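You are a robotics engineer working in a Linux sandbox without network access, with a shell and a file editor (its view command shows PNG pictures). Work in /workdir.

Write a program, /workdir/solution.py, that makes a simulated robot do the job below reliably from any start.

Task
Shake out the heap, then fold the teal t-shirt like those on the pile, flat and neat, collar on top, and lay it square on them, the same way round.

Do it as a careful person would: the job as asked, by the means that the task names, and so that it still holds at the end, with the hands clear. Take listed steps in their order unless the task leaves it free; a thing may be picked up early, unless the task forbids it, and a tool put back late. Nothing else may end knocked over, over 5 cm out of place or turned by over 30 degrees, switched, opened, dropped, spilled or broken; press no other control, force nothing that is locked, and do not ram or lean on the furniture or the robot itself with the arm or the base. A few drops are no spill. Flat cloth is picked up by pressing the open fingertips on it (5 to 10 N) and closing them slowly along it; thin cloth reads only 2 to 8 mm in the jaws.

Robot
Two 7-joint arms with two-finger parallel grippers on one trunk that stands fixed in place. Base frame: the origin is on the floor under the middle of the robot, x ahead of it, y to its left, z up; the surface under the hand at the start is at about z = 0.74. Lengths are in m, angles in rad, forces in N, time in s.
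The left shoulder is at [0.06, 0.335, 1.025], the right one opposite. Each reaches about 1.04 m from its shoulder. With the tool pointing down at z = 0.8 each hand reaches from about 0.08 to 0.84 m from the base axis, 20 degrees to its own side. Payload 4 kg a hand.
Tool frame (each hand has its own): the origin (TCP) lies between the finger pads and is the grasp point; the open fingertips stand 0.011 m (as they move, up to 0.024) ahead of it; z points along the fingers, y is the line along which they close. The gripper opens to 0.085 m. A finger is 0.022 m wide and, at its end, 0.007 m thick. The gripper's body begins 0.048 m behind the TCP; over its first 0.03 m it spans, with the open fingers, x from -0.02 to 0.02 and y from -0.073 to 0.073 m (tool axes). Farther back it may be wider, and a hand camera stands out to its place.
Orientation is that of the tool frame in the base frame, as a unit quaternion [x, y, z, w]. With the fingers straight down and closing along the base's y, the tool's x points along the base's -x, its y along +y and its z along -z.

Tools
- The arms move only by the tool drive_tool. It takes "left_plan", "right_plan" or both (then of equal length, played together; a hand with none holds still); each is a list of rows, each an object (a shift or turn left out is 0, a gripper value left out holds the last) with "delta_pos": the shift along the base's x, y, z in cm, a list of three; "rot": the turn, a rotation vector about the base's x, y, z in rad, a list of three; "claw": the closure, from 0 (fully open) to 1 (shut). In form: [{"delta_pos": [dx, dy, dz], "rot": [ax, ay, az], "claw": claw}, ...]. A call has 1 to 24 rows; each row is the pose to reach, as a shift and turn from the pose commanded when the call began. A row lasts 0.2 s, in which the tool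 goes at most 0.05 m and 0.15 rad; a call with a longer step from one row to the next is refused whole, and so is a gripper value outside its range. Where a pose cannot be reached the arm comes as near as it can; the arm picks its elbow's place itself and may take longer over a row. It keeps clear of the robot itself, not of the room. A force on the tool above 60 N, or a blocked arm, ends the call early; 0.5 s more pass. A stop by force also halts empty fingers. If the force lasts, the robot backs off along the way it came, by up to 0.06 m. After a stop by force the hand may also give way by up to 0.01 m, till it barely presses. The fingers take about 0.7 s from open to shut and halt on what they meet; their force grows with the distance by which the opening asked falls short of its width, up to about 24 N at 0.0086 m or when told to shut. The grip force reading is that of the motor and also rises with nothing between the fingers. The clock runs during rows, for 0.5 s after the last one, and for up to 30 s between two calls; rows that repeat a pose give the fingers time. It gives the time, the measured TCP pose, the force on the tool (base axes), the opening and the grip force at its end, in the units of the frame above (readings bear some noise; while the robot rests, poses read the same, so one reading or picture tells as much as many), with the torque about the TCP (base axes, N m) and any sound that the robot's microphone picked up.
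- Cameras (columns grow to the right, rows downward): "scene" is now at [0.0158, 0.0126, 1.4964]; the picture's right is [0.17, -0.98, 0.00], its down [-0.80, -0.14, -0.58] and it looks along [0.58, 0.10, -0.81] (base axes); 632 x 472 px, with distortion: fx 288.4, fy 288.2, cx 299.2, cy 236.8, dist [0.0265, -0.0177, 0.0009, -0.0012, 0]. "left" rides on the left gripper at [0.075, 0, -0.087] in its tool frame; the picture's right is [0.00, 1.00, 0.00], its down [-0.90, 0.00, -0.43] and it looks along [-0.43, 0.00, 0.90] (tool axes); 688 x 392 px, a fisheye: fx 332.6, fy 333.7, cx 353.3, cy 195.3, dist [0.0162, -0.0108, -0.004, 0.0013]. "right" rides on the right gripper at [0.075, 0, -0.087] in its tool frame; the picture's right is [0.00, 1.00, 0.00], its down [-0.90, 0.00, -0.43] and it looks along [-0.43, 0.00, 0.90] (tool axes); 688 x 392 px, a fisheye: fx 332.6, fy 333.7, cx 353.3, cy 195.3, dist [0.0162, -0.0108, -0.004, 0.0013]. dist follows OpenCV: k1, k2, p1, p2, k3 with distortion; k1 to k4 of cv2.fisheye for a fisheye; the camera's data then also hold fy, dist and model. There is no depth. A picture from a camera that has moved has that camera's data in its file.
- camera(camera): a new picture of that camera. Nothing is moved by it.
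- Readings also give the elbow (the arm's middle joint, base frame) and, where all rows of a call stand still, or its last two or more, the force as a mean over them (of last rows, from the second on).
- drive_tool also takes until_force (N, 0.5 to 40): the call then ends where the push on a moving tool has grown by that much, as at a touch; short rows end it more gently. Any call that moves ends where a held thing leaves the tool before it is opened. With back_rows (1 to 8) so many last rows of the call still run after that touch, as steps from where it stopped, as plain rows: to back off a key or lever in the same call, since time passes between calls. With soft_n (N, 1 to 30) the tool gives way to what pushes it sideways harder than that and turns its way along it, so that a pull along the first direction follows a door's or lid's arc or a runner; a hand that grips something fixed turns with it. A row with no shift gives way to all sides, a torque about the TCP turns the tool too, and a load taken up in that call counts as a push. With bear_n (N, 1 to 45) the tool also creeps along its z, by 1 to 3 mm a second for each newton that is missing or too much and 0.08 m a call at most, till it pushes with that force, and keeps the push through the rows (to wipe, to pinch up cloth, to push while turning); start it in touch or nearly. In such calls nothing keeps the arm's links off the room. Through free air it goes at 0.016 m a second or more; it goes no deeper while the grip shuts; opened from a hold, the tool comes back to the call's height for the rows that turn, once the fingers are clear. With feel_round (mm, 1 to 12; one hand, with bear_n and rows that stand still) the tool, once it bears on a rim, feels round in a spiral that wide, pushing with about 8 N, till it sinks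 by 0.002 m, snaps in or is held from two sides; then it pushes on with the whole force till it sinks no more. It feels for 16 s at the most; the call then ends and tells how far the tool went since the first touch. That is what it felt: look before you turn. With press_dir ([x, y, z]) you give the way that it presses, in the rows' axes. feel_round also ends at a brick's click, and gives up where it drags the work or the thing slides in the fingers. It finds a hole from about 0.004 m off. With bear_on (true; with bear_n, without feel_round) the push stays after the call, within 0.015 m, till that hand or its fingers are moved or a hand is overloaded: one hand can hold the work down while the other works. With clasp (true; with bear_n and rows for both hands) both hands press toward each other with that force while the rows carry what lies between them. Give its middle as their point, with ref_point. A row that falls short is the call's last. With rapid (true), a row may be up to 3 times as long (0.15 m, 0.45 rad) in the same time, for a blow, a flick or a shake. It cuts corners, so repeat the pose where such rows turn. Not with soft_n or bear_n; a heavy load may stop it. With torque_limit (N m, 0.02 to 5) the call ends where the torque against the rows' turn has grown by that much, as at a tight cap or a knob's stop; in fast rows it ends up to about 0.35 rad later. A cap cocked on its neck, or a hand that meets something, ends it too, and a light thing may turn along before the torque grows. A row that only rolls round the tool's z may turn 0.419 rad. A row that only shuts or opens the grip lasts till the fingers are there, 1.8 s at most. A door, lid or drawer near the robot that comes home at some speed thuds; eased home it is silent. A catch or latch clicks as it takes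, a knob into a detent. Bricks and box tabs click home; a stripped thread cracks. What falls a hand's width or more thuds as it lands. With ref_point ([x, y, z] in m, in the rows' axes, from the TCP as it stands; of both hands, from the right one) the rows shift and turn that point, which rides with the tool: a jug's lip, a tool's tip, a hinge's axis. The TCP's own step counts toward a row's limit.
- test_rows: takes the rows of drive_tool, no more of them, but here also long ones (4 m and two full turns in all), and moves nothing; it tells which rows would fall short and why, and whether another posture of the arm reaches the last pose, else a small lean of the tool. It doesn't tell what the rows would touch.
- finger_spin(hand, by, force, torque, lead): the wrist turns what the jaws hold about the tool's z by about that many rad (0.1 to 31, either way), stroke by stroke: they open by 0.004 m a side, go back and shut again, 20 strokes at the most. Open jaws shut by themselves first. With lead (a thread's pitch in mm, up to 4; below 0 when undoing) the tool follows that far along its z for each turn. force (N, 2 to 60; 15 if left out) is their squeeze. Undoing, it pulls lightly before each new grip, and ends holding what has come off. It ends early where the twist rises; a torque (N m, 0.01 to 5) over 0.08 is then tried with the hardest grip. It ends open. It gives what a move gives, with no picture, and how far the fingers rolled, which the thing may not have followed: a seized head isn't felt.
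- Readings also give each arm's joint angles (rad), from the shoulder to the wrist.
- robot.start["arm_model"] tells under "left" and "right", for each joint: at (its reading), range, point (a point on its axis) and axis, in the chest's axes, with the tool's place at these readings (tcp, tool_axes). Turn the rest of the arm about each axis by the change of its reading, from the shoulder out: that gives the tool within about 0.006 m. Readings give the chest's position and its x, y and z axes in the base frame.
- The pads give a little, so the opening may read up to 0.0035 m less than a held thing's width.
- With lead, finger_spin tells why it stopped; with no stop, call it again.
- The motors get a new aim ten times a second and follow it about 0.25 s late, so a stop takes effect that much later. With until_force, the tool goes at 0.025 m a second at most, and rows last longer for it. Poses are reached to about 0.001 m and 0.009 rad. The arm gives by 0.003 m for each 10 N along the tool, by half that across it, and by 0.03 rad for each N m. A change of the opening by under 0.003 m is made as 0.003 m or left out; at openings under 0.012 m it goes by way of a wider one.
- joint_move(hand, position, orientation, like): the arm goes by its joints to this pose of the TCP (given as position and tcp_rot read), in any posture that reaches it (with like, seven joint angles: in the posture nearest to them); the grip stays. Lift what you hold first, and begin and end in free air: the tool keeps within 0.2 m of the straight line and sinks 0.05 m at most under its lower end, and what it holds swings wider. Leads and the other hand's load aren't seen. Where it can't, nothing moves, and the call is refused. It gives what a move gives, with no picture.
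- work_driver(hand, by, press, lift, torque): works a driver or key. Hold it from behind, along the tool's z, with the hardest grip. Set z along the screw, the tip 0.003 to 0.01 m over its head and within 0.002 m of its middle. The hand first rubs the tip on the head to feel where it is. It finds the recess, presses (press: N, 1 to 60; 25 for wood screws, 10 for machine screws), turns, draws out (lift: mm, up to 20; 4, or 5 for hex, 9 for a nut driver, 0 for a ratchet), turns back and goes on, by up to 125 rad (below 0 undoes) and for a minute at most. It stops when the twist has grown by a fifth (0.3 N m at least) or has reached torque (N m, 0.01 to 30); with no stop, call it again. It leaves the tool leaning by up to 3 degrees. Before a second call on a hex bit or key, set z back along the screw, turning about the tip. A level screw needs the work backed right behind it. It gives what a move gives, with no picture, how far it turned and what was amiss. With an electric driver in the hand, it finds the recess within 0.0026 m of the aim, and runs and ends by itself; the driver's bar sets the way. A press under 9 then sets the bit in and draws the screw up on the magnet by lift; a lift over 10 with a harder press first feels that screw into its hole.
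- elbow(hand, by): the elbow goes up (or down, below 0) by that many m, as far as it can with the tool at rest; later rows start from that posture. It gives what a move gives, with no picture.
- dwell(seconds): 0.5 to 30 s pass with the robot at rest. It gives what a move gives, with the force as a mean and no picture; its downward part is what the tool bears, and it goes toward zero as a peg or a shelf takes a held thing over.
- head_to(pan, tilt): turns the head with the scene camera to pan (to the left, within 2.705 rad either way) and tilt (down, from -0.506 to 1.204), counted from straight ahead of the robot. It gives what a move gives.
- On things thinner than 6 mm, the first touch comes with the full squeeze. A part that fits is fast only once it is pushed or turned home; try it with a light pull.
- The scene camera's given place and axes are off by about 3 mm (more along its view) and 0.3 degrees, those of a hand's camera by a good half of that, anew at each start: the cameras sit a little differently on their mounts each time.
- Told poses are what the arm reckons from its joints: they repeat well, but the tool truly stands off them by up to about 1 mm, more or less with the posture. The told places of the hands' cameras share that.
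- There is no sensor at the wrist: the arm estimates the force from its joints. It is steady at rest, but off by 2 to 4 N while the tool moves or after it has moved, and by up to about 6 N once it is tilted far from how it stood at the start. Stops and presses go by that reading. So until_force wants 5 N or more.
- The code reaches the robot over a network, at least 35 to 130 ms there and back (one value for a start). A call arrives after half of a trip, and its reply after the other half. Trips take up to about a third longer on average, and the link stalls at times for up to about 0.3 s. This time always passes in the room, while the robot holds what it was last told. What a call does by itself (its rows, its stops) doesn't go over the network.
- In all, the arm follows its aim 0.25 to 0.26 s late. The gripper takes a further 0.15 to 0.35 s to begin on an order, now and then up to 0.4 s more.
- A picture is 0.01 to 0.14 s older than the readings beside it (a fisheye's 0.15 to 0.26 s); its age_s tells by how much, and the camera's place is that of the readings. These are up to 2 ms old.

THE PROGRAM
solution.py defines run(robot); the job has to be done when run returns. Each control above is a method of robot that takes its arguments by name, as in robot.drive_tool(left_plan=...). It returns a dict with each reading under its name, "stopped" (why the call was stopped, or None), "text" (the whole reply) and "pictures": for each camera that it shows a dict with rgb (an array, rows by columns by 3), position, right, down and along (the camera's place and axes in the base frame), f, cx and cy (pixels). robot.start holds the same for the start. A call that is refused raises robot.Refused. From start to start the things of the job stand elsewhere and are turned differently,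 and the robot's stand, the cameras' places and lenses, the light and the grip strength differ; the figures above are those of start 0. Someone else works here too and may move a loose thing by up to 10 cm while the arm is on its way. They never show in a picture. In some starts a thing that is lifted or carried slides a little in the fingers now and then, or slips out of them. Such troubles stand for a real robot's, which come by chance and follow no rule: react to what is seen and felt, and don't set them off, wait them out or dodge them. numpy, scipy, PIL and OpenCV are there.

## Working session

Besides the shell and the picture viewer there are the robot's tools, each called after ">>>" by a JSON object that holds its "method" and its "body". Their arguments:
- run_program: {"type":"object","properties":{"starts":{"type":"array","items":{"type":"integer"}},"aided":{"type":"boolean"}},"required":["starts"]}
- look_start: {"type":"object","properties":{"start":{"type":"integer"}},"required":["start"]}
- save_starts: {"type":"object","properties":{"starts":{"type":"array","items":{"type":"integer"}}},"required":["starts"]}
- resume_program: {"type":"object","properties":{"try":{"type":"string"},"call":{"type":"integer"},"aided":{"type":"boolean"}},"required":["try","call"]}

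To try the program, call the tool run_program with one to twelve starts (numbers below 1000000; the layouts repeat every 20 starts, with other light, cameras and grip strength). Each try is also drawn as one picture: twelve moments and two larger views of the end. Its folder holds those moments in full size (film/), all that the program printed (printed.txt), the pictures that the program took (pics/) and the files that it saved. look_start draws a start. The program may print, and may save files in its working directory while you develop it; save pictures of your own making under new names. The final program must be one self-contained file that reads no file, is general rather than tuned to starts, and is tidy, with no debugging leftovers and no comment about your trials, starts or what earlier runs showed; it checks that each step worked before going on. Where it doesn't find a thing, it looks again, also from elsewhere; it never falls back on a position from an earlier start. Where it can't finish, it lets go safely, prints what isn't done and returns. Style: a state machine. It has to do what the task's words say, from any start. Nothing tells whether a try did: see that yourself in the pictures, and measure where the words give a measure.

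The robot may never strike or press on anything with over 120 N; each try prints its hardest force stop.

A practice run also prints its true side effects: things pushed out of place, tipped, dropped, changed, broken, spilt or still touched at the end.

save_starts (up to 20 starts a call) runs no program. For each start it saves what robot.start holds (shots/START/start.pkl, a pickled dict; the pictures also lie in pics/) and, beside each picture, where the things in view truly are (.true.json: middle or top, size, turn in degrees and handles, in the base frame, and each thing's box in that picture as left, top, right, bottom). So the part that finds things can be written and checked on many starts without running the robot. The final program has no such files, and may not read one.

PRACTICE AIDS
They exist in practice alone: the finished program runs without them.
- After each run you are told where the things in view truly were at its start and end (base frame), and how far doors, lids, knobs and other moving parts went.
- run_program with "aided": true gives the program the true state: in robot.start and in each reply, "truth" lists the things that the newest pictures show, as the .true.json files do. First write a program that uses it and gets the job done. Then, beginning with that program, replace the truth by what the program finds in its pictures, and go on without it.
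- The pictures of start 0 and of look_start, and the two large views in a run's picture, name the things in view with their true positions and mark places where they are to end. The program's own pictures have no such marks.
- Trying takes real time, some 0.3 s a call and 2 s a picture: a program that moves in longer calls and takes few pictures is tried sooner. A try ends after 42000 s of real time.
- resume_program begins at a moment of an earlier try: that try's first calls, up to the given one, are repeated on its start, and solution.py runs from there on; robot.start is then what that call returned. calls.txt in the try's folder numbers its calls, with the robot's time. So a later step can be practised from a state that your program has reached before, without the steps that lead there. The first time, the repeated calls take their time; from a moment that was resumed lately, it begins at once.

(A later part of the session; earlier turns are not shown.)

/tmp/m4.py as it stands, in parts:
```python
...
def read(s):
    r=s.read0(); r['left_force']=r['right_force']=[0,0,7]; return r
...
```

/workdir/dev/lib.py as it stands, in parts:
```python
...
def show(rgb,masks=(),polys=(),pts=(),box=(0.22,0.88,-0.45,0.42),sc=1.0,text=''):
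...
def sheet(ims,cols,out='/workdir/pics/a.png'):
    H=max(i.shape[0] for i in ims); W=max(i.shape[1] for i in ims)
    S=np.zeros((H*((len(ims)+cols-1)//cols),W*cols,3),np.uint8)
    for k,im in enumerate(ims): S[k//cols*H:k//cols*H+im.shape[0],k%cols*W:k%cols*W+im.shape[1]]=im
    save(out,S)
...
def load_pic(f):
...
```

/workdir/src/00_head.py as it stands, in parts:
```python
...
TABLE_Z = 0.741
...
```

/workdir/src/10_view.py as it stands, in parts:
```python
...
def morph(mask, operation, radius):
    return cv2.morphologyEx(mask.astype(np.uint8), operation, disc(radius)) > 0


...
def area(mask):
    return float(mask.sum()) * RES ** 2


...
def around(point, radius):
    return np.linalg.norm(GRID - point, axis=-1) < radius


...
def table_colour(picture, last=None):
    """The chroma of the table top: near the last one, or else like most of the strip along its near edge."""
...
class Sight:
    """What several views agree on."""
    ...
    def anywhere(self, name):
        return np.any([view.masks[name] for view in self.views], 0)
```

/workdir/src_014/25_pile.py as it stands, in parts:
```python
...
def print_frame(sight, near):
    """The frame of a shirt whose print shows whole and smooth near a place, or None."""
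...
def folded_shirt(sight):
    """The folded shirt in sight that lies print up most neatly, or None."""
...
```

>>> {"method": "run_program", "body": {"starts": [401,402,403,406,410,415,417,419,413,408], "aided": true}}

```text
start 401: the program ran to its end; ended at 368 s after 172 calls; force stops 0; side effects: none; picture: runs/023_start401/film.png
truly, at the start (base frame, m): teal t-shirt middle [0.545, 0.019, 0.774], its own corners (two of the hem, then the upper outer ends) [[0.449, -0.012, 0.743], [0.541, -0.016, 0.741], [0.614, -0.053, 0.744], [0.511, 0.115, 0.741]], the middle of its top edge [0.64, 0.06, 0.751], 23% lying open; pot saucer middle [0.567, 0.37, 0.749], turned -90.0 degrees; folded teal t-shirt middle [0.739, -0.301, 0.77], turned -84.0 degrees; can pot middle [0.567, 0.47, 0.767], turned -90.0 degrees; folded teal t-shirt middle [0.744, -0.293, 0.75], turned -86.0 degrees; coir block middle [0.567, 0.555, 0.772], turned -90.0 degrees; tea towel middle [0.74, 0.455, 0.767], its own corners [[0.644, 0.533, 0.755], [0.723, 0.523, 0.766], [0.829, 0.35, 0.755], [0.7, 0.516, 0.791]], 19% lying open; bee pick middle [0.567, 0.625, 0.794], turned -90.0 degrees
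truly, at the end (base frame, m): teal t-shirt middle [0.736, -0.307, 0.796], its own corners (two of the hem, then the upper outer ends) [[0.811, -0.248, 0.789], [0.822, -0.356, 0.785], [0.734, -0.353, 0.793], [0.786, -0.27, 0.795]], the middle of its top edge [0.838, -0.302, 0.781], 28% lying open; folded teal t-shirt middle [0.739, -0.301, 0.77], turned -84.0 degrees; folded teal t-shirt middle [0.744, -0.293, 0.75], turned -86.0 degrees

start 402: the program ran to its end; ended at 468 s after 233 calls; force stops 0; side effects: none; picture: runs/023_start402/film.png
truly, at the start (base frame, m): teal t-shirt middle [0.549, 0.041, 0.774], its own corners (two of the hem, then the upper outer ends) [[0.645, 0.073, 0.743], [0.553, 0.076, 0.741], [0.48, 0.113, 0.744], [0.583, -0.054, 0.741]], the middle of its top edge [0.454, 0.001, 0.751], 23% lying open; pot saucer middle [0.567, 0.37, 0.749], turned -90.0 degrees; can pot middle [0.567, 0.47, 0.767], turned -90.0 degrees; coir block middle [0.567, 0.555, 0.772], turned -90.0 degrees; tea towel middle [0.74, 0.455, 0.767], its own corners [[0.644, 0.533, 0.755], [0.723, 0.523, 0.766], [0.829, 0.35, 0.755], [0.7, 0.516, 0.791]], 19% lying open; bee pick middle [0.567, 0.625, 0.794], turned -90.0 degrees; gift tray middle [0.737, 0.48, 0.752], turned -90.0 degrees; folded teal t-shirt middle [0.736, -0.221, 0.77], turned -83.0 degrees; pick holder middle [0.567, 0.628, 0.755], turned -90.0 degrees
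truly, at the end (base frame, m): teal t-shirt middle [0.726, -0.221, 0.795], its own corners (two of the hem, then the upper outer ends) [[0.815, -0.174, 0.79], [0.818, -0.255, 0.785], [0.75, -0.233, 0.786], [0.767, -0.264, 0.801]], the middle of its top edge [0.827, -0.208, 0.785], 26% lying open; folded teal t-shirt middle [0.736, -0.221, 0.77], turned -83.0 degrees; folded teal t-shirt middle [0.741, -0.212, 0.75], turned -86.0 degrees

start 403: the program ran to its end; ended at 246 s after 123 calls; force stops 0; side effects: none; picture: runs/023_start403/film.png
truly, at the start (base frame, m): teal t-shirt middle [0.545, 0.019, 0.774], its own corners (two of the hem, then the upper outer ends) [[0.449, -0.012, 0.743], [0.541, -0.016, 0.741], [0.614, -0.053, 0.744], [0.511, 0.115, 0.741]], the middle of its top edge [0.64, 0.06, 0.751], 23% lying open; folded teal t-shirt middle [0.709, -0.304, 0.77], turned -75.0 degrees; pot saucer middle [0.567, 0.37, 0.749], turned -90.0 degrees; folded teal t-shirt middle [0.712, -0.294, 0.75], turned -78.0 degrees; can pot middle [0.567, 0.47, 0.767], turned -90.0 degrees; coir block middle [0.567, 0.555, 0.772], turned -90.0 degrees; tea towel middle [0.74, 0.455, 0.767], its own corners [[0.644, 0.533, 0.755], [0.723, 0.523, 0.766], [0.829, 0.35, 0.755], [0.7, 0.516, 0.791]], 19% lying open
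truly, at the end (base frame, m): teal t-shirt middle [0.703, -0.307, 0.796], its own corners (two of the hem, then the upper outer ends) [[0.773, -0.241, 0.787], [0.786, -0.322, 0.787], [0.734, -0.346, 0.789], [0.761, -0.329, 0.807]], the middle of its top edge [0.796, -0.27, 0.782], 27% lying open; folded teal t-shirt middle [0.709, -0.304, 0.77], turned -75.0 degrees; folded teal t-shirt middle [0.712, -0.294, 0.75], turned -78.0 degrees

start 406: the program ran to its end; ended at 222 s after 125 calls; force stops 0; side effects: none; picture: runs/023_start406/film.png
truly, at the start (base frame, m): teal t-shirt middle [0.545, 0.019, 0.774], its own corners (two of the hem, then the upper outer ends) [[0.449, -0.012, 0.743], [0.541, -0.016, 0.741], [0.614, -0.053, 0.744], [0.511, 0.115, 0.741]], the middle of its top edge [0.64, 0.06, 0.751], 23% lying open; folded teal t-shirt middle [0.668, -0.225, 0.77], turned -62.0 degrees; folded teal t-shirt middle [0.669, -0.217, 0.75], turned -64.0 degrees; pot saucer middle [0.567, 0.37, 0.749], turned -90.0 degrees
truly, at the end (base frame, m): teal t-shirt middle [0.654, -0.234, 0.795], its own corners (two of the hem, then the upper outer ends) [[0.708, -0.16, 0.787], [0.749, -0.216, 0.786], [0.685, -0.26, 0.79], [0.631, -0.242, 0.79]], the middle of its top edge [0.75, -0.193, 0.783], 27% lying open; folded teal t-shirt middle [0.668, -0.225, 0.77], turned -62.0 degrees; folded teal t-shirt middle [0.669, -0.217, 0.75], turned -64.0 degrees

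start 410: the program ran to its end; ended at 777 s after 368 calls; force stops 0; side effects: none; picture: runs/023_start410/film.png
truly, at the start (base frame, m): teal t-shirt middle [0.549, 0.041, 0.774], its own corners (two of the hem, then the upper outer ends) [[0.645, 0.073, 0.743], [0.553, 0.076, 0.741], [0.48, 0.113, 0.744], [0.583, -0.054, 0.741]], the middle of its top edge [0.454, 0.001, 0.751], 23% lying open; pot saucer middle [0.567, 0.37, 0.749], turned -90.0 degrees; can pot middle [0.567, 0.47, 0.767], turned -90.0 degrees; folded teal t-shirt middle [0.608, -0.286, 0.77], turned -68.0 degrees; folded teal t-shirt middle [0.61, -0.276, 0.75], turned -71.0 degrees; coir block middle [0.567, 0.555, 0.772], turned -90.0 degrees; bee pick middle [0.567, 0.625, 0.794], turned -90.0 degrees; tea towel middle [0.74, 0.455, 0.767], its own corners [[0.644, 0.533, 0.755], [0.723, 0.523, 0.766], [0.829, 0.35, 0.755], [0.7, 0.516, 0.791]], 19% lying open
truly, at the end (base frame, m): teal t-shirt middle [0.606, -0.295, 0.796], its own corners (two of the hem, then the upper outer ends) [[0.657, -0.226, 0.793], [0.699, -0.325, 0.79], [0.615, -0.283, 0.786], [0.665, -0.297, 0.802]], the middle of its top edge [0.696, -0.258, 0.782], 28% lying open; folded teal t-shirt middle [0.608, -0.286, 0.77], turned -68.0 degrees; folded teal t-shirt middle [0.61, -0.276, 0.75], turned -71.0 degrees

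start 415: the program ran to its end; ended at 709 s after 358 calls; force stops 0; side effects: none; picture: runs/023_start415/film.png
truly, at the start (base frame, m): teal t-shirt middle [0.545, 0.019, 0.774], its own corners (two of the hem, then the upper outer ends) [[0.449, -0.012, 0.743], [0.541, -0.016, 0.741], [0.614, -0.053, 0.744], [0.511, 0.115, 0.741]], the middle of its top edge [0.64, 0.06, 0.751], 23% lying open; folded teal t-shirt middle [0.675, -0.258, 0.77], turned -69.0 degrees; folded teal t-shirt middle [0.677, -0.247, 0.75], turned -72.0 degrees; pot saucer middle [0.567, 0.37, 0.749], turned -90.0 degrees
truly, at the end (base frame, m): teal t-shirt middle [0.661, -0.269, 0.795], its own corners (two of the hem, then the upper outer ends) [[0.728, -0.207, 0.789], [0.746, -0.271, 0.788], [0.689, -0.317, 0.79], [0.711, -0.263, 0.799]], the middle of its top edge [0.754, -0.225, 0.782], 26% lying open; folded teal t-shirt middle [0.675, -0.258, 0.77], turned -69.0 degrees; folded teal t-shirt middle [0.677, -0.247, 0.75], turned -72.0 degrees

start 417: the program ran to its end; ended at 698 s after 332 calls; force stops 0; side effects: none; picture: runs/023_start417/film.png
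truly, at the start (base frame, m): teal t-shirt middle [0.549, 0.041, 0.774], its own corners (two of the hem, then the upper outer ends) [[0.645, 0.073, 0.743], [0.553, 0.076, 0.741], [0.48, 0.113, 0.744], [0.583, -0.054, 0.741]], the middle of its top edge [0.454, 0.001, 0.751], 23% lying open; folded teal t-shirt middle [0.694, -0.324, 0.77], turned -98.0 degrees; folded teal t-shirt middle [0.699, -0.32, 0.75], turned -101.0 degrees; pot saucer middle [0.567, 0.37, 0.749], turned -90.0 degrees; can pot middle [0.567, 0.47, 0.767], turned -90.0 degrees
truly, at the end (base frame, m): teal t-shirt middle [0.687, -0.315, 0.794], its own corners (two of the hem, then the upper outer ends) [[0.776, -0.276, 0.785], [0.764, -0.362, 0.789], [0.719, -0.292, 0.787], [0.724, -0.348, 0.804]], the middle of its top edge [0.789, -0.327, 0.782], 29% lying open; folded teal t-shirt middle [0.694, -0.324, 0.77], turned -98.0 degrees; folded teal t-shirt middle [0.699, -0.32, 0.75], turned -101.0 degrees

start 419: the program ran to its end; ended at 1017 s after 474 calls; force stops 0; side effects: none; picture: runs/023_start419/film.png
truly, at the start (base frame, m): teal t-shirt middle [0.545, 0.019, 0.774], its own corners (two of the hem, then the upper outer ends) [[0.449, -0.012, 0.743], [0.541, -0.016, 0.741], [0.614, -0.053, 0.744], [0.511, 0.114, 0.741]], the middle of its top edge [0.64, 0.059, 0.751], 23% lying open; folded teal t-shirt middle [0.598, -0.277, 0.77], turned -60.0 degrees; folded teal t-shirt middle [0.598, -0.27, 0.75], turned -63.0 degrees; pot saucer middle [0.567, 0.37, 0.749], turned -90.0 degrees
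truly, at the end (base frame, m): teal t-shirt middle [0.478, 0.042, 0.746], its own corners (two of the hem, then the upper outer ends) [[0.649, 0.134, 0.755], [0.699, -0.002, 0.748], [0.449, -0.126, 0.741], [0.385, 0.001, 0.759]], the middle of its top edge [0.304, 0.01, 0.743], 72% lying open; pot saucer middle [0.567, 0.37, 0.749], turned -90.0 degrees
Not done: the shirt isn't folded nor laid neat and square on the pile (trying again didn't help).

start 413: the program ran to its end; ended at 466 s after 382 calls; force stops 0; side effects: none; picture: runs/023_start413/film.png
truly, at the start (base frame, m): teal t-shirt middle [0.549, 0.041, 0.774], its own corners (two of the hem, then the upper outer ends) [[0.645, 0.073, 0.743], [0.553, 0.076, 0.741], [0.48, 0.113, 0.744], [0.583, -0.054, 0.741]], the middle of its top edge [0.454, 0.001, 0.751], 23% lying open; pot saucer middle [0.567, 0.37, 0.749], turned -90.0 degrees; folded teal t-shirt middle [0.699, -0.262, 0.77], turned -88.0 degrees
truly, at the end (base frame, m): teal t-shirt middle [0.549, 0.041, 0.774], its own corners (two of the hem, then the upper outer ends) [[0.645, 0.073, 0.743], [0.553, 0.076, 0.741], [0.48, 0.113, 0.744], [0.583, -0.054, 0.741]], the middle of its top edge [0.454, 0.001, 0.751], 23% lying open; pot saucer middle [0.567, 0.37, 0.749], turned -90.0 degrees
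Not done: the shirt isn't shaken out nor folded nor laid neat and square on the pile (the pile is nowhere to be seen).

start 408: the program ran to its end; ended at 519 s after 260 calls; force stops 0; side effects: none; picture: runs/023_start408/film.png
truly, at the start (base frame, m): teal t-shirt middle [0.549, 0.041, 0.774], its own corners (two of the hem, then the upper outer ends) [[0.645, 0.073, 0.743], [0.553, 0.076, 0.741], [0.48, 0.113, 0.744], [0.583, -0.054, 0.741]], the middle of its top edge [0.454, 0.001, 0.751], 23% lying open; pot saucer middle [0.567, 0.37, 0.749], turned -90.0 degrees; can pot middle [0.567, 0.47, 0.767], turned -90.0 degrees; coir block middle [0.567, 0.555, 0.772], turned -90.0 degrees; tea towel middle [0.74, 0.455, 0.767], its own corners [[0.644, 0.533, 0.755], [0.723, 0.523, 0.766], [0.829, 0.35, 0.755], [0.7, 0.516, 0.791]], 19% lying open; folded teal t-shirt middle [0.735, -0.282, 0.77], turned -88.0 degrees
truly, at the end (base frame, m): teal t-shirt middle [0.731, -0.283, 0.795], its own corners (two of the hem, then the upper outer ends) [[0.815, -0.234, 0.783], [0.799, -0.326, 0.79], [0.795, -0.288, 0.794], [0.784, -0.303, 0.802]], the middle of its top edge [0.835, -0.276, 0.781], 30% lying open; folded teal t-shirt middle [0.735, -0.282, 0.77], turned -88.0 degrees; folded teal t-shirt middle [0.741, -0.277, 0.75], turned -91.0 degrees
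```

```bash
cd /workdir && ls runs/023_start413/pics | head -30; grep -v "^#\|truth" runs/023_start413/log.txt | head -20 | cut -c1-200
cat > /tmp/t5.py <<'EOF'
import json,types
exec(open('/workdir/dev/lib.py').read())
r='/workdir/runs/023_start413'
fs=sorted(glob.glob(r+'/pics/*.png'),key=lambda f:int(f.split('/')[-1].split('_')[0]))[3:15]; last={}; pics=[]
for f in fs:
    cam=f.split('_')[-1][:-4]; p=dict(load_pic(f)); p['cam']=cam
    if p['position'][2]>TABLE_Z+0.3 or cam not in last: last[cam]=table_colour(p,last.get(cam))
    p['table']=last[cam]; pics.append(p); print(f[-16:],p['position'],p['table'])
ims=[]; near=np.array([0.699,-0.262]); x,y=near
for p in pics[:12]:
    s=Sight([p],0.783); v=s.views[0]
    print([area(morph(s.anywhere(n)&s.cloth&around(near,0.2),cv2.MORPH_OPEN,0.002)) for n in ('orange','white')], print_frame(s,near), folded_shirt(s))
    ims.append(show(v.rgb,[v.cloth,v.masks['white'],v.masks['orange']],box=(x-0.16,x+0.16,y-0.16,y+0.16)))
sheet(ims,4)
EOF
python /tmp/t5.py
```

```text
000_left.json
000_left.png
000_right.json
000_right.png
000_scene.json
000_scene.png
006_left.json
006_left.png
007_right.json
007_right.png
009_left.json
009_left.png
010_right.json
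010_right.png
014_right.json
014_right.png
015_left.json
015_left.png
017_left.json
017_left.png
018_right.json
018_right.png
022_right.json
022_right.png
023_left.json
023_left.png
026_left.json
026_left.png
027_right.json
027_right.png
slip ('shake_out', 'shake_out', 0.7, ['left'])
TROUBLE in survey the pile is nowhere to be seen
== after survey None
->  SURVEY
== after recover None
TROUBLE in survey the pile is nowhere to be seen
== after survey None
->  SURVEY
== after recover None
TROUBLE in survey the pile is nowhere to be seen
== after survey None
->  SURVEY
== after recover None
TROUBLE in survey the pile is nowhere to be seen
== after survey None
->  SURVEY
== after recover None
TROUBLE in survey the pile is nowhere to be seen
== after survey None
->  SURVEY
ics/006_left.png [0.44  0.16  1.242] [ 0.12  -0.182  5.147]
cs/007_right.png [ 0.439 -0.1    1.243] [ 0.159 -0.143  5.375]
ics/009_left.png [0.66  0.13  1.241] [ 0.12  -0.186  5.118]
cs/010_right.png [ 0.66  -0.13   1.241] [ 0.155 -0.137  5.342]
cs/014_right.png [ 0.684 -0.256  1.121] [ 0.158 -0.145  5.403]
ics/015_left.png [0.643 0.003 1.161] [ 0.119 -0.182  5.088]
ics/017_left.png [0.55  0.011 1.242] [ 0.116 -0.179  5.153]
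cs/018_right.png [ 0.549 -0.25   1.242] [ 0.154 -0.137  5.352]
cs/022_right.png [ 0.684 -0.262  1.122] [ 0.156 -0.142  5.357]
ics/023_left.png [ 0.644 -0.001  1.161] [ 0.119 -0.181  5.147]
ics/026_left.png [0.6   0.35  1.241] [ 0.119 -0.183  5.1  ]
cs/027_right.png [0.599 0.09  1.241] [ 0.16  -0.151  5.303]
[0.002604, 0.003028] Frame(origin=array([ 0.792, -0.252]), angle=-3.0438307094491623, match=0.0) Pile(frame=Frame(origin=array([ 0.787, -0.243]), angle=np.float64(-3.0899410140424344), match=np.float64(0.8852545502505935)), width=0.189059045969034, length=0.18873443407676815, top=0.783)
[0.00258, 0.003028] Frame(origin=array([ 0.789, -0.249]), angle=-3.0571161642953344, match=0.0) None
[0.002336, 0.0032559999999999998] Frame(origin=array([ 0.796, -0.262]), angle=-3.107382783225562, match=0.0) Pile(frame=Frame(origin=array([ 0.796, -0.247]), angle=np.float64(-3.105851445560682), match=np.float64(0.8868525896414343)), width=0.18745294887287894, length=0.18486936573902857, top=0.783)
[0.00021999999999999998, 0.0031] None Pile(frame=Frame(origin=array([ 0.794, -0.256]), angle=np.float64(-3.1412446554742273), match=np.float64(0.892271662763466)), width=0.16901530174415016, length=0.18048727123355326, top=0.783)
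[0.0, 0.003016] None None
[0.0025039999999999997, 0.003116] Frame(origin=array([ 0.795, -0.261]), angle=-3.1074530093404364, match=0.0) Pile(frame=Frame(origin=array([ 0.795, -0.246]), angle=np.float64(-3.069518503315992), match=np.float64(0.9122516556291391)), width=0.18236194301595118, length=0.18738487926260897, top=0.783)
[0.002668, 0.0028959999999999997] Frame(origin=array([ 0.794, -0.263]), angle=-3.12033873272488, match=0.0) Pile(frame=Frame(origin=array([ 0.792, -0.252]), angle=np.float64(-3.120900459678487), match=np.float64(0.9214167127836193)), width=0.18016195611134997, length=0.18722244931533177, top=0.783)
[0.00248, 0.002836] Frame(origin=array([ 0.793, -0.261]), angle=-3.1183433966596645, match=0.0) Pile(frame=Frame(origin=array([ 0.79, -0.26]), angle=np.float64(-3.1139457207507473), match=np.float64(0.9246171967020024)), width=0.1642649750855899, length=0.18716326199918498, top=0.783)
[7.599999999999999e-05, 0.0029839999999999997] None Pile(frame=Frame(origin=array([ 0.797, -0.257]), angle=np.float64(-3.071007063222691), match=np.float64(0.8928571428571429)), width=0.16187106526580403, length=0.18479118316717238, top=0.783)
[0.00244, 0.003168] Frame(origin=array([ 0.795, -0.263]), angle=-3.1158230697796707, match=0.0) Pile(frame=Frame(origin=array([ 0.796, -0.247]), angle=np.float64(-3.0708379529688745), match=np.float64(0.9124449339207048)), width=0.1819635410407368, length=0.18806600619896488, top=0.783)
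[0.0026, 0.002776] Frame(origin=array([ 0.796, -0.259]), angle=-3.082162941399088, match=0.0) None
[0.0024879999999999998, 0.003064] Frame(origin=array([ 0.794, -0.256]), angle=-3.130376402333093, match=0.0) Pile(frame=Frame(origin=array([ 0.792, -0.246]), angle=np.float64(3.1244435943282074), match=np.float64(0.8958218801539307)), width=0.18090493965279297, length=0.18372775402801947, top=0.783)
```

View /workdir/pics/a.png

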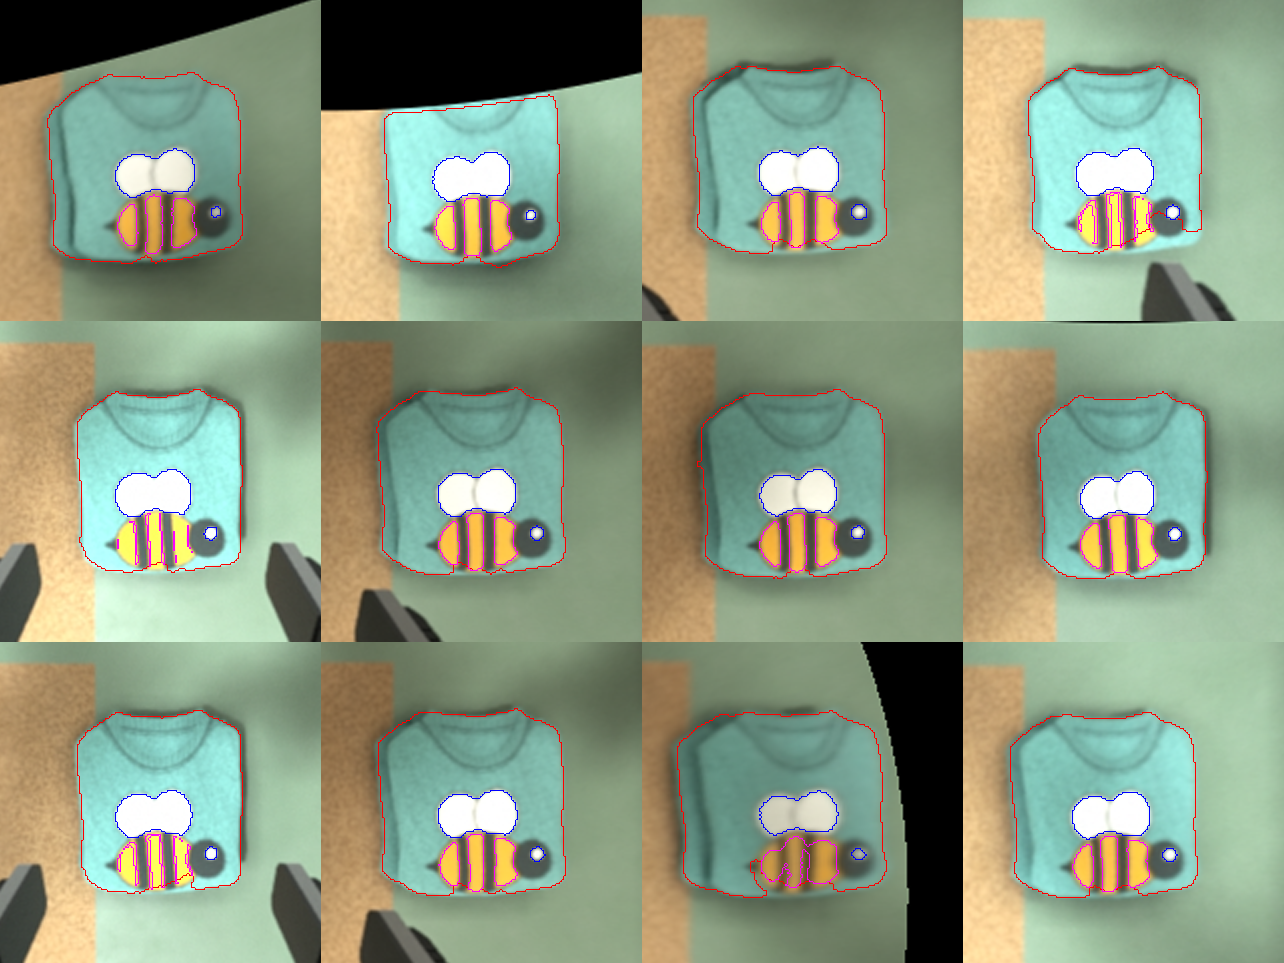

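>>> {"method": "save_starts", "body": {"starts": [1060,1061,1062,1063,1064,1065,1066,1067,1068,1069,1070,1071,1072,1073,1074,1075,1076,1077,1078,1079]}}

```text
shots/1060: start.pkl, pics/000_scene.true.json, pics/000_right.true.json, pics/000_left.true.json
shots/1061: start.pkl, pics/000_scene.true.json, pics/000_right.true.json, pics/000_left.true.json
shots/1062: start.pkl, pics/000_scene.true.json, pics/000_right.true.json, pics/000_left.true.json
shots/1063: start.pkl, pics/000_scene.true.json, pics/000_right.true.json, pics/000_left.true.json
shots/1064: start.pkl, pics/000_scene.true.json, pics/000_right.true.json, pics/000_left.true.json
shots/1065: start.pkl, pics/000_scene.true.json, pics/000_right.true.json, pics/000_left.true.json
shots/1066: start.pkl, pics/000_scene.true.json, pics/000_right.true.json, pics/000_left.true.json
shots/1067: start.pkl, pics/000_scene.true.json, pics/000_right.true.json, pics/000_left.true.json
shots/1068: start.pkl, pics/000_scene.true.json, pics/000_right.true.json, pics/000_left.true.json
shots/1069: start.pkl, pics/000_scene.true.json, pics/000_right.true.json, pics/000_left.true.json
shots/1070: start.pkl, pics/000_scene.true.json, pics/000_right.true.json, pics/000_left.true.json
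shots/1071: start.pkl, pics/000_scene.true.json, pics/000_right.true.json, pics/000_left.true.json
shots/1072: start.pkl, pics/000_scene.true.json, pics/000_right.true.json, pics/000_left.true.json
shots/1073: start.pkl, pics/000_scene.true.json, pics/000_right.true.json, pics/000_left.true.json
shots/1074: start.pkl, pics/000_scene.true.json, pics/000_right.true.json, pics/000_left.true.json
shots/1075: start.pkl, pics/000_scene.true.json, pics/000_right.true.json, pics/000_left.true.json
shots/1076: start.pkl, pics/000_scene.true.json, pics/000_right.true.json, pics/000_left.true.json
shots/1077: start.pkl, pics/000_scene.true.json, pics/000_right.true.json, pics/000_left.true.json
shots/1078: start.pkl, pics/000_scene.true.json, pics/000_right.true.json, pics/000_left.true.json
shots/1079: start.pkl, pics/000_scene.true.json, pics/000_right.true.json, pics/000_left.true.json
```

>>> {"method": "save_starts", "body": {"starts": [1080,1081,1082,1083,1084,1085,1086,1087,1088,1089,1090,1091,1092,1093,1094,1095,1096,1097,1098,1099]}}

```text
shots/1080: start.pkl, pics/000_scene.true.json, pics/000_right.true.json, pics/000_left.true.json
shots/1081: start.pkl, pics/000_scene.true.json, pics/000_right.true.json, pics/000_left.true.json
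shots/1082: start.pkl, pics/000_scene.true.json, pics/000_right.true.json, pics/000_left.true.json
shots/1083: start.pkl, pics/000_scene.true.json, pics/000_right.true.json, pics/000_left.true.json
shots/1084: start.pkl, pics/000_scene.true.json, pics/000_right.true.json, pics/000_left.true.json
shots/1085: start.pkl, pics/000_scene.true.json, pics/000_right.true.json, pics/000_left.true.json
shots/1086: start.pkl, pics/000_scene.true.json, pics/000_right.true.json, pics/000_left.true.json
shots/1087: start.pkl, pics/000_scene.true.json, pics/000_right.true.json, pics/000_left.true.json
shots/1088: start.pkl, pics/000_scene.true.json, pics/000_right.true.json, pics/000_left.true.json
shots/1089: start.pkl, pics/000_scene.true.json, pics/000_right.true.json, pics/000_left.true.json
shots/1090: start.pkl, pics/000_scene.true.json, pics/000_right.true.json, pics/000_left.true.json
shots/1091: start.pkl, pics/000_scene.true.json, pics/000_right.true.json, pics/000_left.true.json
shots/1092: start.pkl, pics/000_scene.true.json, pics/000_right.true.json, pics/000_left.true.json
shots/1093: start.pkl, pics/000_scene.true.json, pics/000_right.true.json, pics/000_left.true.json
shots/1094: start.pkl, pics/000_scene.true.json, pics/000_right.true.json, pics/000_left.true.json
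shots/1095: start.pkl, pics/000_scene.true.json, pics/000_right.true.json, pics/000_left.true.json
shots/1096: start.pkl, pics/000_scene.true.json, pics/000_right.true.json, pics/000_left.true.json
shots/1097: start.pkl, pics/000_scene.true.json, pics/000_right.true.json, pics/000_left.true.json
shots/1098: start.pkl, pics/000_scene.true.json, pics/000_right.true.json, pics/000_left.true.json
shots/1099: start.pkl, pics/000_scene.true.json, pics/000_right.true.json, pics/000_left.true.json
```

>>> {"method": "save_starts", "body": {"starts": [1100,1101,1102,1103,1104,1105,1106,1107,1108,1109,1110,1111,1112,1113,1114,1115,1116,1117,1118,1119]}}

```text
shots/1100: start.pkl, pics/000_scene.true.json, pics/000_right.true.json, pics/000_left.true.json
shots/1101: start.pkl, pics/000_scene.true.json, pics/000_right.true.json, pics/000_left.true.json
shots/1102: start.pkl, pics/000_scene.true.json, pics/000_right.true.json, pics/000_left.true.json
shots/1103: start.pkl, pics/000_scene.true.json, pics/000_right.true.json, pics/000_left.true.json
shots/1104: start.pkl, pics/000_scene.true.json, pics/000_right.true.json, pics/000_left.true.json
shots/1105: start.pkl, pics/000_scene.true.json, pics/000_right.true.json, pics/000_left.true.json
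shots/1106: start.pkl, pics/000_scene.true.json, pics/000_right.true.json, pics/000_left.true.json
shots/1107: start.pkl, pics/000_scene.true.json, pics/000_right.true.json, pics/000_left.true.json
shots/1108: start.pkl, pics/000_scene.true.json, pics/000_right.true.json, pics/000_left.true.json
shots/1109: start.pkl, pics/000_scene.true.json, pics/000_right.true.json, pics/000_left.true.json
shots/1110: start.pkl, pics/000_scene.true.json, pics/000_right.true.json, pics/000_left.true.json
shots/1111: start.pkl, pics/000_scene.true.json, pics/000_right.true.json, pics/000_left.true.json
shots/1112: start.pkl, pics/000_scene.true.json, pics/000_right.true.json, pics/000_left.true.json
shots/1113: start.pkl, pics/000_scene.true.json, pics/000_right.true.json, pics/000_left.true.json
shots/1114: start.pkl, pics/000_scene.true.json, pics/000_right.true.json, pics/000_left.true.json
shots/1115: start.pkl, pics/000_scene.true.json, pics/000_right.true.json, pics/000_left.true.json
shots/1116: start.pkl, pics/000_scene.true.json, pics/000_right.true.json, pics/000_left.true.json
shots/1117: start.pkl, pics/000_scene.true.json, pics/000_right.true.json, pics/000_left.true.json
shots/1118: start.pkl, pics/000_scene.true.json, pics/000_right.true.json, pics/000_left.true.json
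shots/1119: start.pkl, pics/000_scene.true.json, pics/000_right.true.json, pics/000_left.true.json
```

>>> {"method": "save_starts", "body": {"starts": [1120,1121,1122,1123,1124,1125,1126,1127,1128,1129,1130,1131,1132,1133,1134,1135,1136,1137,1138,1139]}}

```text
shots/1120: start.pkl, pics/000_scene.true.json, pics/000_right.true.json, pics/000_left.true.json
shots/1121: start.pkl, pics/000_scene.true.json, pics/000_right.true.json, pics/000_left.true.json
shots/1122: start.pkl, pics/000_scene.true.json, pics/000_right.true.json, pics/000_left.true.json
shots/1123: start.pkl, pics/000_scene.true.json, pics/000_right.true.json, pics/000_left.true.json
shots/1124: start.pkl, pics/000_scene.true.json, pics/000_right.true.json, pics/000_left.true.json
shots/1125: start.pkl, pics/000_scene.true.json, pics/000_right.true.json, pics/000_left.true.json
shots/1126: start.pkl, pics/000_scene.true.json, pics/000_right.true.json, pics/000_left.true.json
shots/1127: start.pkl, pics/000_scene.true.json, pics/000_right.true.json, pics/000_left.true.json
shots/1128: start.pkl, pics/000_scene.true.json, pics/000_right.true.json, pics/000_left.true.json
shots/1129: start.pkl, pics/000_scene.true.json, pics/000_right.true.json, pics/000_left.true.json
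shots/1130: start.pkl, pics/000_scene.true.json, pics/000_right.true.json, pics/000_left.true.json
shots/1131: start.pkl, pics/000_scene.true.json, pics/000_right.true.json, pics/000_left.true.json
shots/1132: start.pkl, pics/000_scene.true.json, pics/000_right.true.json, pics/000_left.true.json
shots/1133: start.pkl, pics/000_scene.true.json, pics/000_right.true.json, pics/000_left.true.json
shots/1134: start.pkl, pics/000_scene.true.json, pics/000_right.true.json, pics/000_left.true.json
shots/1135: start.pkl, pics/000_scene.true.json, pics/000_right.true.json, pics/000_left.true.json
shots/1136: start.pkl, pics/000_scene.true.json, pics/000_right.true.json, pics/000_left.true.json
shots/1137: start.pkl, pics/000_scene.true.json, pics/000_right.true.json, pics/000_left.true.json
shots/1138: start.pkl, pics/000_scene.true.json, pics/000_right.true.json, pics/000_left.true.json
shots/1139: start.pkl, pics/000_scene.true.json, pics/000_right.true.json, pics/000_left.true.json
```

```bash
cd /workdir && cp solution_014.py solution.py && for s in 419 410 415 417 408 402; do echo "=== $s"; grep -v "^#\|truth\|^==\|grips" runs/023_start$s/log.txt | cut -c1-110 | tr '\n' '|' | sed 's/->  //g; s/|EXAMINE//g'; echo; done
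```

```text
=== 419
slip ('stack', 4, 0.4, ['right'])|SHAKE_OUT|   !! stopped stopped in row 4 (right hand): the force on the tool changed by as much as was asked; the comman|LAY_OUT|FOLD_SIDE|FOLD_SIDE|FOLD_HEM|SHAKE_OUT|DRAW_OUT|SHAKE_OUT|   !! stopped stopped in row 2 (right hand): the force on the tool changed by as much as was asked; the comman|SHAKE_OUT|   !! stopped stopped in row 2 (left hand): the force on the tool changed by as much as was asked; the command|SHAKE_OUT|   !! stopped stopped in row 2 (left hand): the force on the tool changed by as much as was asked; the command|LAY_OUT|LAY_OUT|SHAKE_OUT|   !! stopped stopped in row 1 (left hand): the force on the tool changed by as much as was asked; the command|LAY_OUT|SHAKE_OUT|   !! stopped stopped in row 2 (right hand): the force on the tool changed by as much as was asked; the comman|SHAKE_OUT|   !! stopped stopped in row 1 (left hand): the force on the tool changed by as much as was asked; the command|LAY_OUT|FOLD_SIDE|FOLD_SIDE|FOLD_HEM|STACK|MESS slip|TROUBLE in stack the cloth isn't in the fingers|SHAKE_OUT|   !! stopped stopped in row 2 (right hand): the force on the tool changed by as much as was asked; the comman|SHAKE_OUT|   !! stopped stopped in row 1 (left hand): the force on the tool changed by as much as was asked; the command|SHAKE_OUT|   !! stopped stopped in row 2 (left hand): the force on the tool changed by as much as was asked; the command|LAY_OUT|SHAKE_OUT|   !! stopped stopped in row 13 (left hand): the held thing left the tool; the commanded pose is now the measu|TROUBLE in shake_out the cloth isn't in the fingers|SHAKE_OUT|   !! stopped stopped in row 2 (left hand): the force on the tool changed by as much as was asked; the command|LAY_OUT|FOLD_SIDE|FOLD_SIDE|DONE|troubles ["the cloth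 isn't in the fingers", "the cloth isn't in the fingers"]|
=== 410
slip ('fold_hem', 'fold_over', 0.5, ['left'])|SHAKE_OUT|   !! stopped stopped in row 4 (left hand): the force on the tool changed by as much as was asked; the command|LAY_OUT|FOLD_SIDE|FOLD_SIDE|FOLD_HEM|MESS slip|TROUBLE in fold_hem the cloth isn't in the fingers|SHAKE_OUT|   !! stopped stopped in row 1 (left hand): the force on the tool changed by as much as was asked; the command|SHAKE_OUT|   !! stopped stopped in row 1 (right hand): the force on the tool changed by as much as was asked; the comman|SHAKE_OUT|   !! stopped stopped in row 1 (left hand): the force on the tool changed by as much as was asked; the command|LAY_OUT|SHAKE_OUT|   !! stopped stopped in row 1 (right hand): the held thing left the tool; the commanded pose is now the measu|TROUBLE in shake_out the cloth isn't in the fingers|SHAKE_OUT|   !! stopped stopped in row 2 (left hand): the force on the tool changed by as much as was asked; the command|SHAKE_OUT|   !! stopped stopped in row 1 (left hand): the force on the tool changed by as much as was asked; the command|SHAKE_OUT|   !! stopped stopped in row 2 (left hand): the force on the tool changed by as much as was asked; the command|SHAKE_OUT|   !! stopped stopped in row 3 (left hand): the force on the tool changed by as much as was asked; the command|LAY_OUT|LAY_OUT|LAY_OUT|FOLD_SIDE|FOLD_SIDE|FOLD_HEM|STACK|CHECK|DONE|troubles ["the cloth isn't in the fingers", "the cloth isn't in the fingers"]|overhang 0.009866984201710713|
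=== 415
slip ('stack', 1, 0.9, ['right'])|SHAKE_OUT|   !! stopped stopped in row 4 (right hand): the force on the tool changed by as much as was asked; the comman|LAY_OUT|FOLD_SIDE|FOLD_SIDE|FOLD_HEM|STACK|MESS slip|TROUBLE in stack the cloth isn't in the fingers|SHAKE_OUT|   !! stopped stopped in row 2 (left hand): the force on the tool changed by as much as was asked; the command|SHAKE_OUT|   !! stopped stopped in row 2 (left hand): the held thing left the tool; the commanded pose is now the measur|   !! stopped stopped in row 1 (right hand): the held thing left the tool; the commanded pose is now the measu|TROUBLE in shake_out the cloth isn't in the fingers|SHAKE_OUT|   !! stopped stopped in row 2 (left hand): the force on the tool changed by as much as was asked; the command|TROUBLE in shake_out the cloth isn't in the fingers|SHAKE_OUT|   !! stopped stopped in row 2 (right hand): the force on the tool changed by as much as was asked; the comman|SHAKE_OUT|   !! stopped stopped in row 1 (right hand): the force on the tool changed by as much as was asked; the comman|SHAKE_OUT|   !! stopped stopped in row 2 (left hand): the held thing left the tool; the commanded pose is now the measur|   !! stopped stopped in row 2 (left hand): the force on the tool changed by as much as was asked; the command|SHAKE_OUT|   !! stopped stopped in row 1 (left hand): the force on the tool changed by as much as was asked; the command|SHAKE_OUT|   !! stopped stopped in row 2 (left hand): the force on the tool changed by as much as was asked; the command|LAY_OUT|FOLD_SIDE|FOLD_SIDE|FOLD_HEM|STACK|CHECK|DONE|troubles ["the cloth isn't in the fingers", "the cloth isn't in the fingers", "the cloth isn't in the fingers"|overhang 0.014724753403978996|
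=== 417
slip ('stack', 3, 0.5, ['left'])|SHAKE_OUT|   !! stopped stopped in row 4 (right hand): the force on the tool changed by as much as was asked; the comman|LAY_OUT|FOLD_SIDE|FOLD_SIDE|FOLD_HEM|STACK|MESS slip|TROUBLE in stack the cloth isn't in the fingers|SHAKE_OUT|   !! stopped stopped in row 2 (left hand): the force on the tool changed by as much as was asked; the command|SHAKE_OUT|   !! stopped stopped in row 2 (right hand): the force on the tool changed by as much as was asked; the comman|SHAKE_OUT|   !! stopped stopped in row 1 (left hand): the force on the tool changed by as much as was asked; the command|SHAKE_OUT|   !! stopped stopped in row 2 (left hand): the force on the tool changed by as much as was asked; the command|SHAKE_OUT|   !! stopped stopped in row 1 (left hand): the force on the tool changed by as much as was asked; the command|SHAKE_OUT|   !! stopped stopped in row 2 (left hand): the force on the tool changed by as much as was asked; the command|SHAKE_OUT|   !! stopped stopped in row 1 (right hand): the force on the tool changed by as much as was asked; the comman|LAY_OUT|FOLD_SIDE|FOLD_SIDE|FOLD_HEM|STACK|CHECK|DONE|troubles ["the cloth isn't in the fingers"]|overhang 0.019291017450705356|
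=== 408
slip ('stack', 2, 0.4, ['left', 'right'])|SHAKE_OUT|   !! stopped stopped in row 4 (right hand): the force on the tool changed by as much as was asked; the comman|LAY_OUT|FOLD_SIDE|FOLD_SIDE|FOLD_HEM|STACK|MESS slip|TROUBLE in stack the cloth isn't in the fingers|SHAKE_OUT|DRAW_OUT|SHAKE_OUT|   !! stopped stopped in row 2 (left hand): the force on the tool changed by as much as was asked; the command|SHAKE_OUT|   !! stopped stopped in row 2 (left hand): the force on the tool changed by as much as was asked; the command|SHAKE_OUT|   !! stopped stopped in row 1 (right hand): the force on the tool changed by as much as was asked; the comman|LAY_OUT|FOLD_SIDE|FOLD_SIDE|FOLD_HEM|STACK|CHECK|DONE|troubles ["the cloth isn't in the fingers"]|overhang 0.015136113794225914|
=== 402
slip ('lay_out', 'trail', 0.5, ['right'])|SHAKE_OUT|   !! stopped stopped in row 4 (right hand): the force on the tool changed by as much as was asked; the comman|LAY_OUT|MESS slip|TROUBLE in lay_out the cloth isn't in the fingers|SHAKE_OUT|SHAKE_OUT|   !! stopped stopped in row 2 (left hand): the force on the tool changed by as much as was asked; the command|LAY_OUT|FOLD_SIDE|SHAKE_OUT|   !! stopped stopped in row 1 (left hand): the force on the tool changed by as much as was asked; the command|SHAKE_OUT|   !! stopped stopped in row 2 (right hand): the force on the tool changed by as much as was asked; the comman|LAY_OUT|FOLD_SIDE|FOLD_SIDE|FOLD_HEM|STACK|CHECK|DONE|troubles ["the cloth isn't in the fingers"]|overhang 0.009024851099002043|
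```

```bash
cd /workdir && cat > /tmp/t6.py <<'EOF'
exec(open('/workdir/dev/lib.py').read())
R={c:[] for c in ('left','right','scene')}
seen=set()
for d in sorted(glob.glob('/workdir/shots/*'))+sorted(glob.glob('/workdir/runs/0*')):
    n=int(d.split('start')[-1].split('/')[-1])
    if n in seen: continue
    seen.add(n)
    for c in R:
        f=d+f'/pics/000_{c}.png'
        try: p=load_pic(f)
        except Exception: continue
        im=p['rgb'].astype(np.float32); g=im[...,1]
        noise=np.median(np.abs(g-cv2.medianBlur(p['rgb'][...,1],5)))
        noise=np.mean(np.minimum(np.abs(g-cv2.blur(g,(3,3))),8))
        R[c].append((n,*p['table'][:2],np.exp(p['table'][2])-4,noise,(p['rgb'].max(-1)>252).mean()))
for c,v in R.items():
    v=np.array(v); print(c,len(v)); print(np.percentile(v[:,1:],[0,1,5,25,50,75,95,99,100],axis=0).T)
    o=np.argsort(v[:,3]); print('dark',v[o[:5]][:,[0,3]].round().tolist(),'bright',v[o[-8:]][:,[0,3]].round().tolist())
    o=np.argsort(v[:,4]); print('noisy',v[o[-5:]][:,[0,4]].round(1).tolist())
import pickle; pickle.dump(R,open('/tmp/expo.pkl','wb'))
EOF
python /tmp/t6.py
```

```text
left 218
[[  0.018   0.035   0.062   0.094   0.116   0.135   0.158   0.187   0.196]
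 [ -0.282  -0.261  -0.236  -0.201  -0.18   -0.159  -0.122  -0.107  -0.104]
 [103.    123.34  136.    150.    159.5   171.75  189.    195.83  206.   ]
 [  0.89    0.997   1.097   1.336   1.536   1.78    2.08    2.179   2.256]
 [  0.      0.      0.      0.      0.001   0.013   0.029   0.043   0.086]]
dark [[1130.0, 103.0], [419.0, 114.0], [1119.0, 123.0], [1061.0, 125.0], [1105.0, 127.0]] bright [[1030.0, 191.0], [313.0, 191.0], [1116.0, 191.0], [1084.0, 192.0], [1028.0, 195.0], [1090.0, 196.0], [1073.0, 202.0], [1110.0, 206.0]]
noisy [[1007.0, 2.1], [1078.0, 2.2], [211.0, 2.2], [1090.0, 2.2], [317.0, 2.3]]
right 218
[[  0.016   0.04    0.054   0.09    0.11    0.133   0.167   0.184   0.242]
 [ -0.267  -0.249  -0.236  -0.199  -0.175  -0.15   -0.117  -0.094  -0.073]
 [106.    126.68  135.    149.    157.    166.    182.    195.49  225.   ]
 [  0.782   0.811   0.905   1.115   1.258   1.553   1.83    1.996   2.135]
 [  0.      0.      0.      0.      0.      0.007   0.019   0.071   0.632]]
dark [[204.0, 106.0], [1049.0, 125.0], [1104.0, 126.0], [1001.0, 130.0], [1070.0, 132.0]] bright [[1118.0, 184.0], [17.0, 186.0], [410.0, 188.0], [1116.0, 191.0], [1047.0, 193.0], [1030.0, 196.0], [1129.0, 213.0], [413.0, 225.0]]
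noisy [[104.0, 1.9], [1076.0, 1.9], [7.0, 2.0], [1030.0, 2.1], [1013.0, 2.1]]
scene 218
[[ -0.055   0.031   0.066   0.093   0.12    0.138   0.17    0.192   0.212]
 [ -0.324  -0.278  -0.249  -0.212  -0.185  -0.162  -0.13   -0.112  -0.098]
 [ 86.    117.68  129.    141.    150.    157.    167.    187.64  198.   ]
 [  1.033   1.059   1.175   1.345   1.538   1.744   2.066   2.192   2.355]
 [  0.      0.      0.      0.002   0.011   0.028   0.063   0.159   0.303]]
dark [[207.0, 86.0], [1019.0, 117.0], [123.0, 117.0], [1040.0, 121.0], [1101.0, 122.0]] bright [[1133.0, 168.0], [1135.0, 169.0], [303.0, 170.0], [1093.0, 171.0], [7.0, 181.0], [213.0, 189.0], [1139.0, 194.0], [1022.0, 198.0]]
noisy [[34.0, 2.1], [1000.0, 2.2], [1109.0, 2.2], [129.0, 2.2], [1024.0, 2.4]]
```

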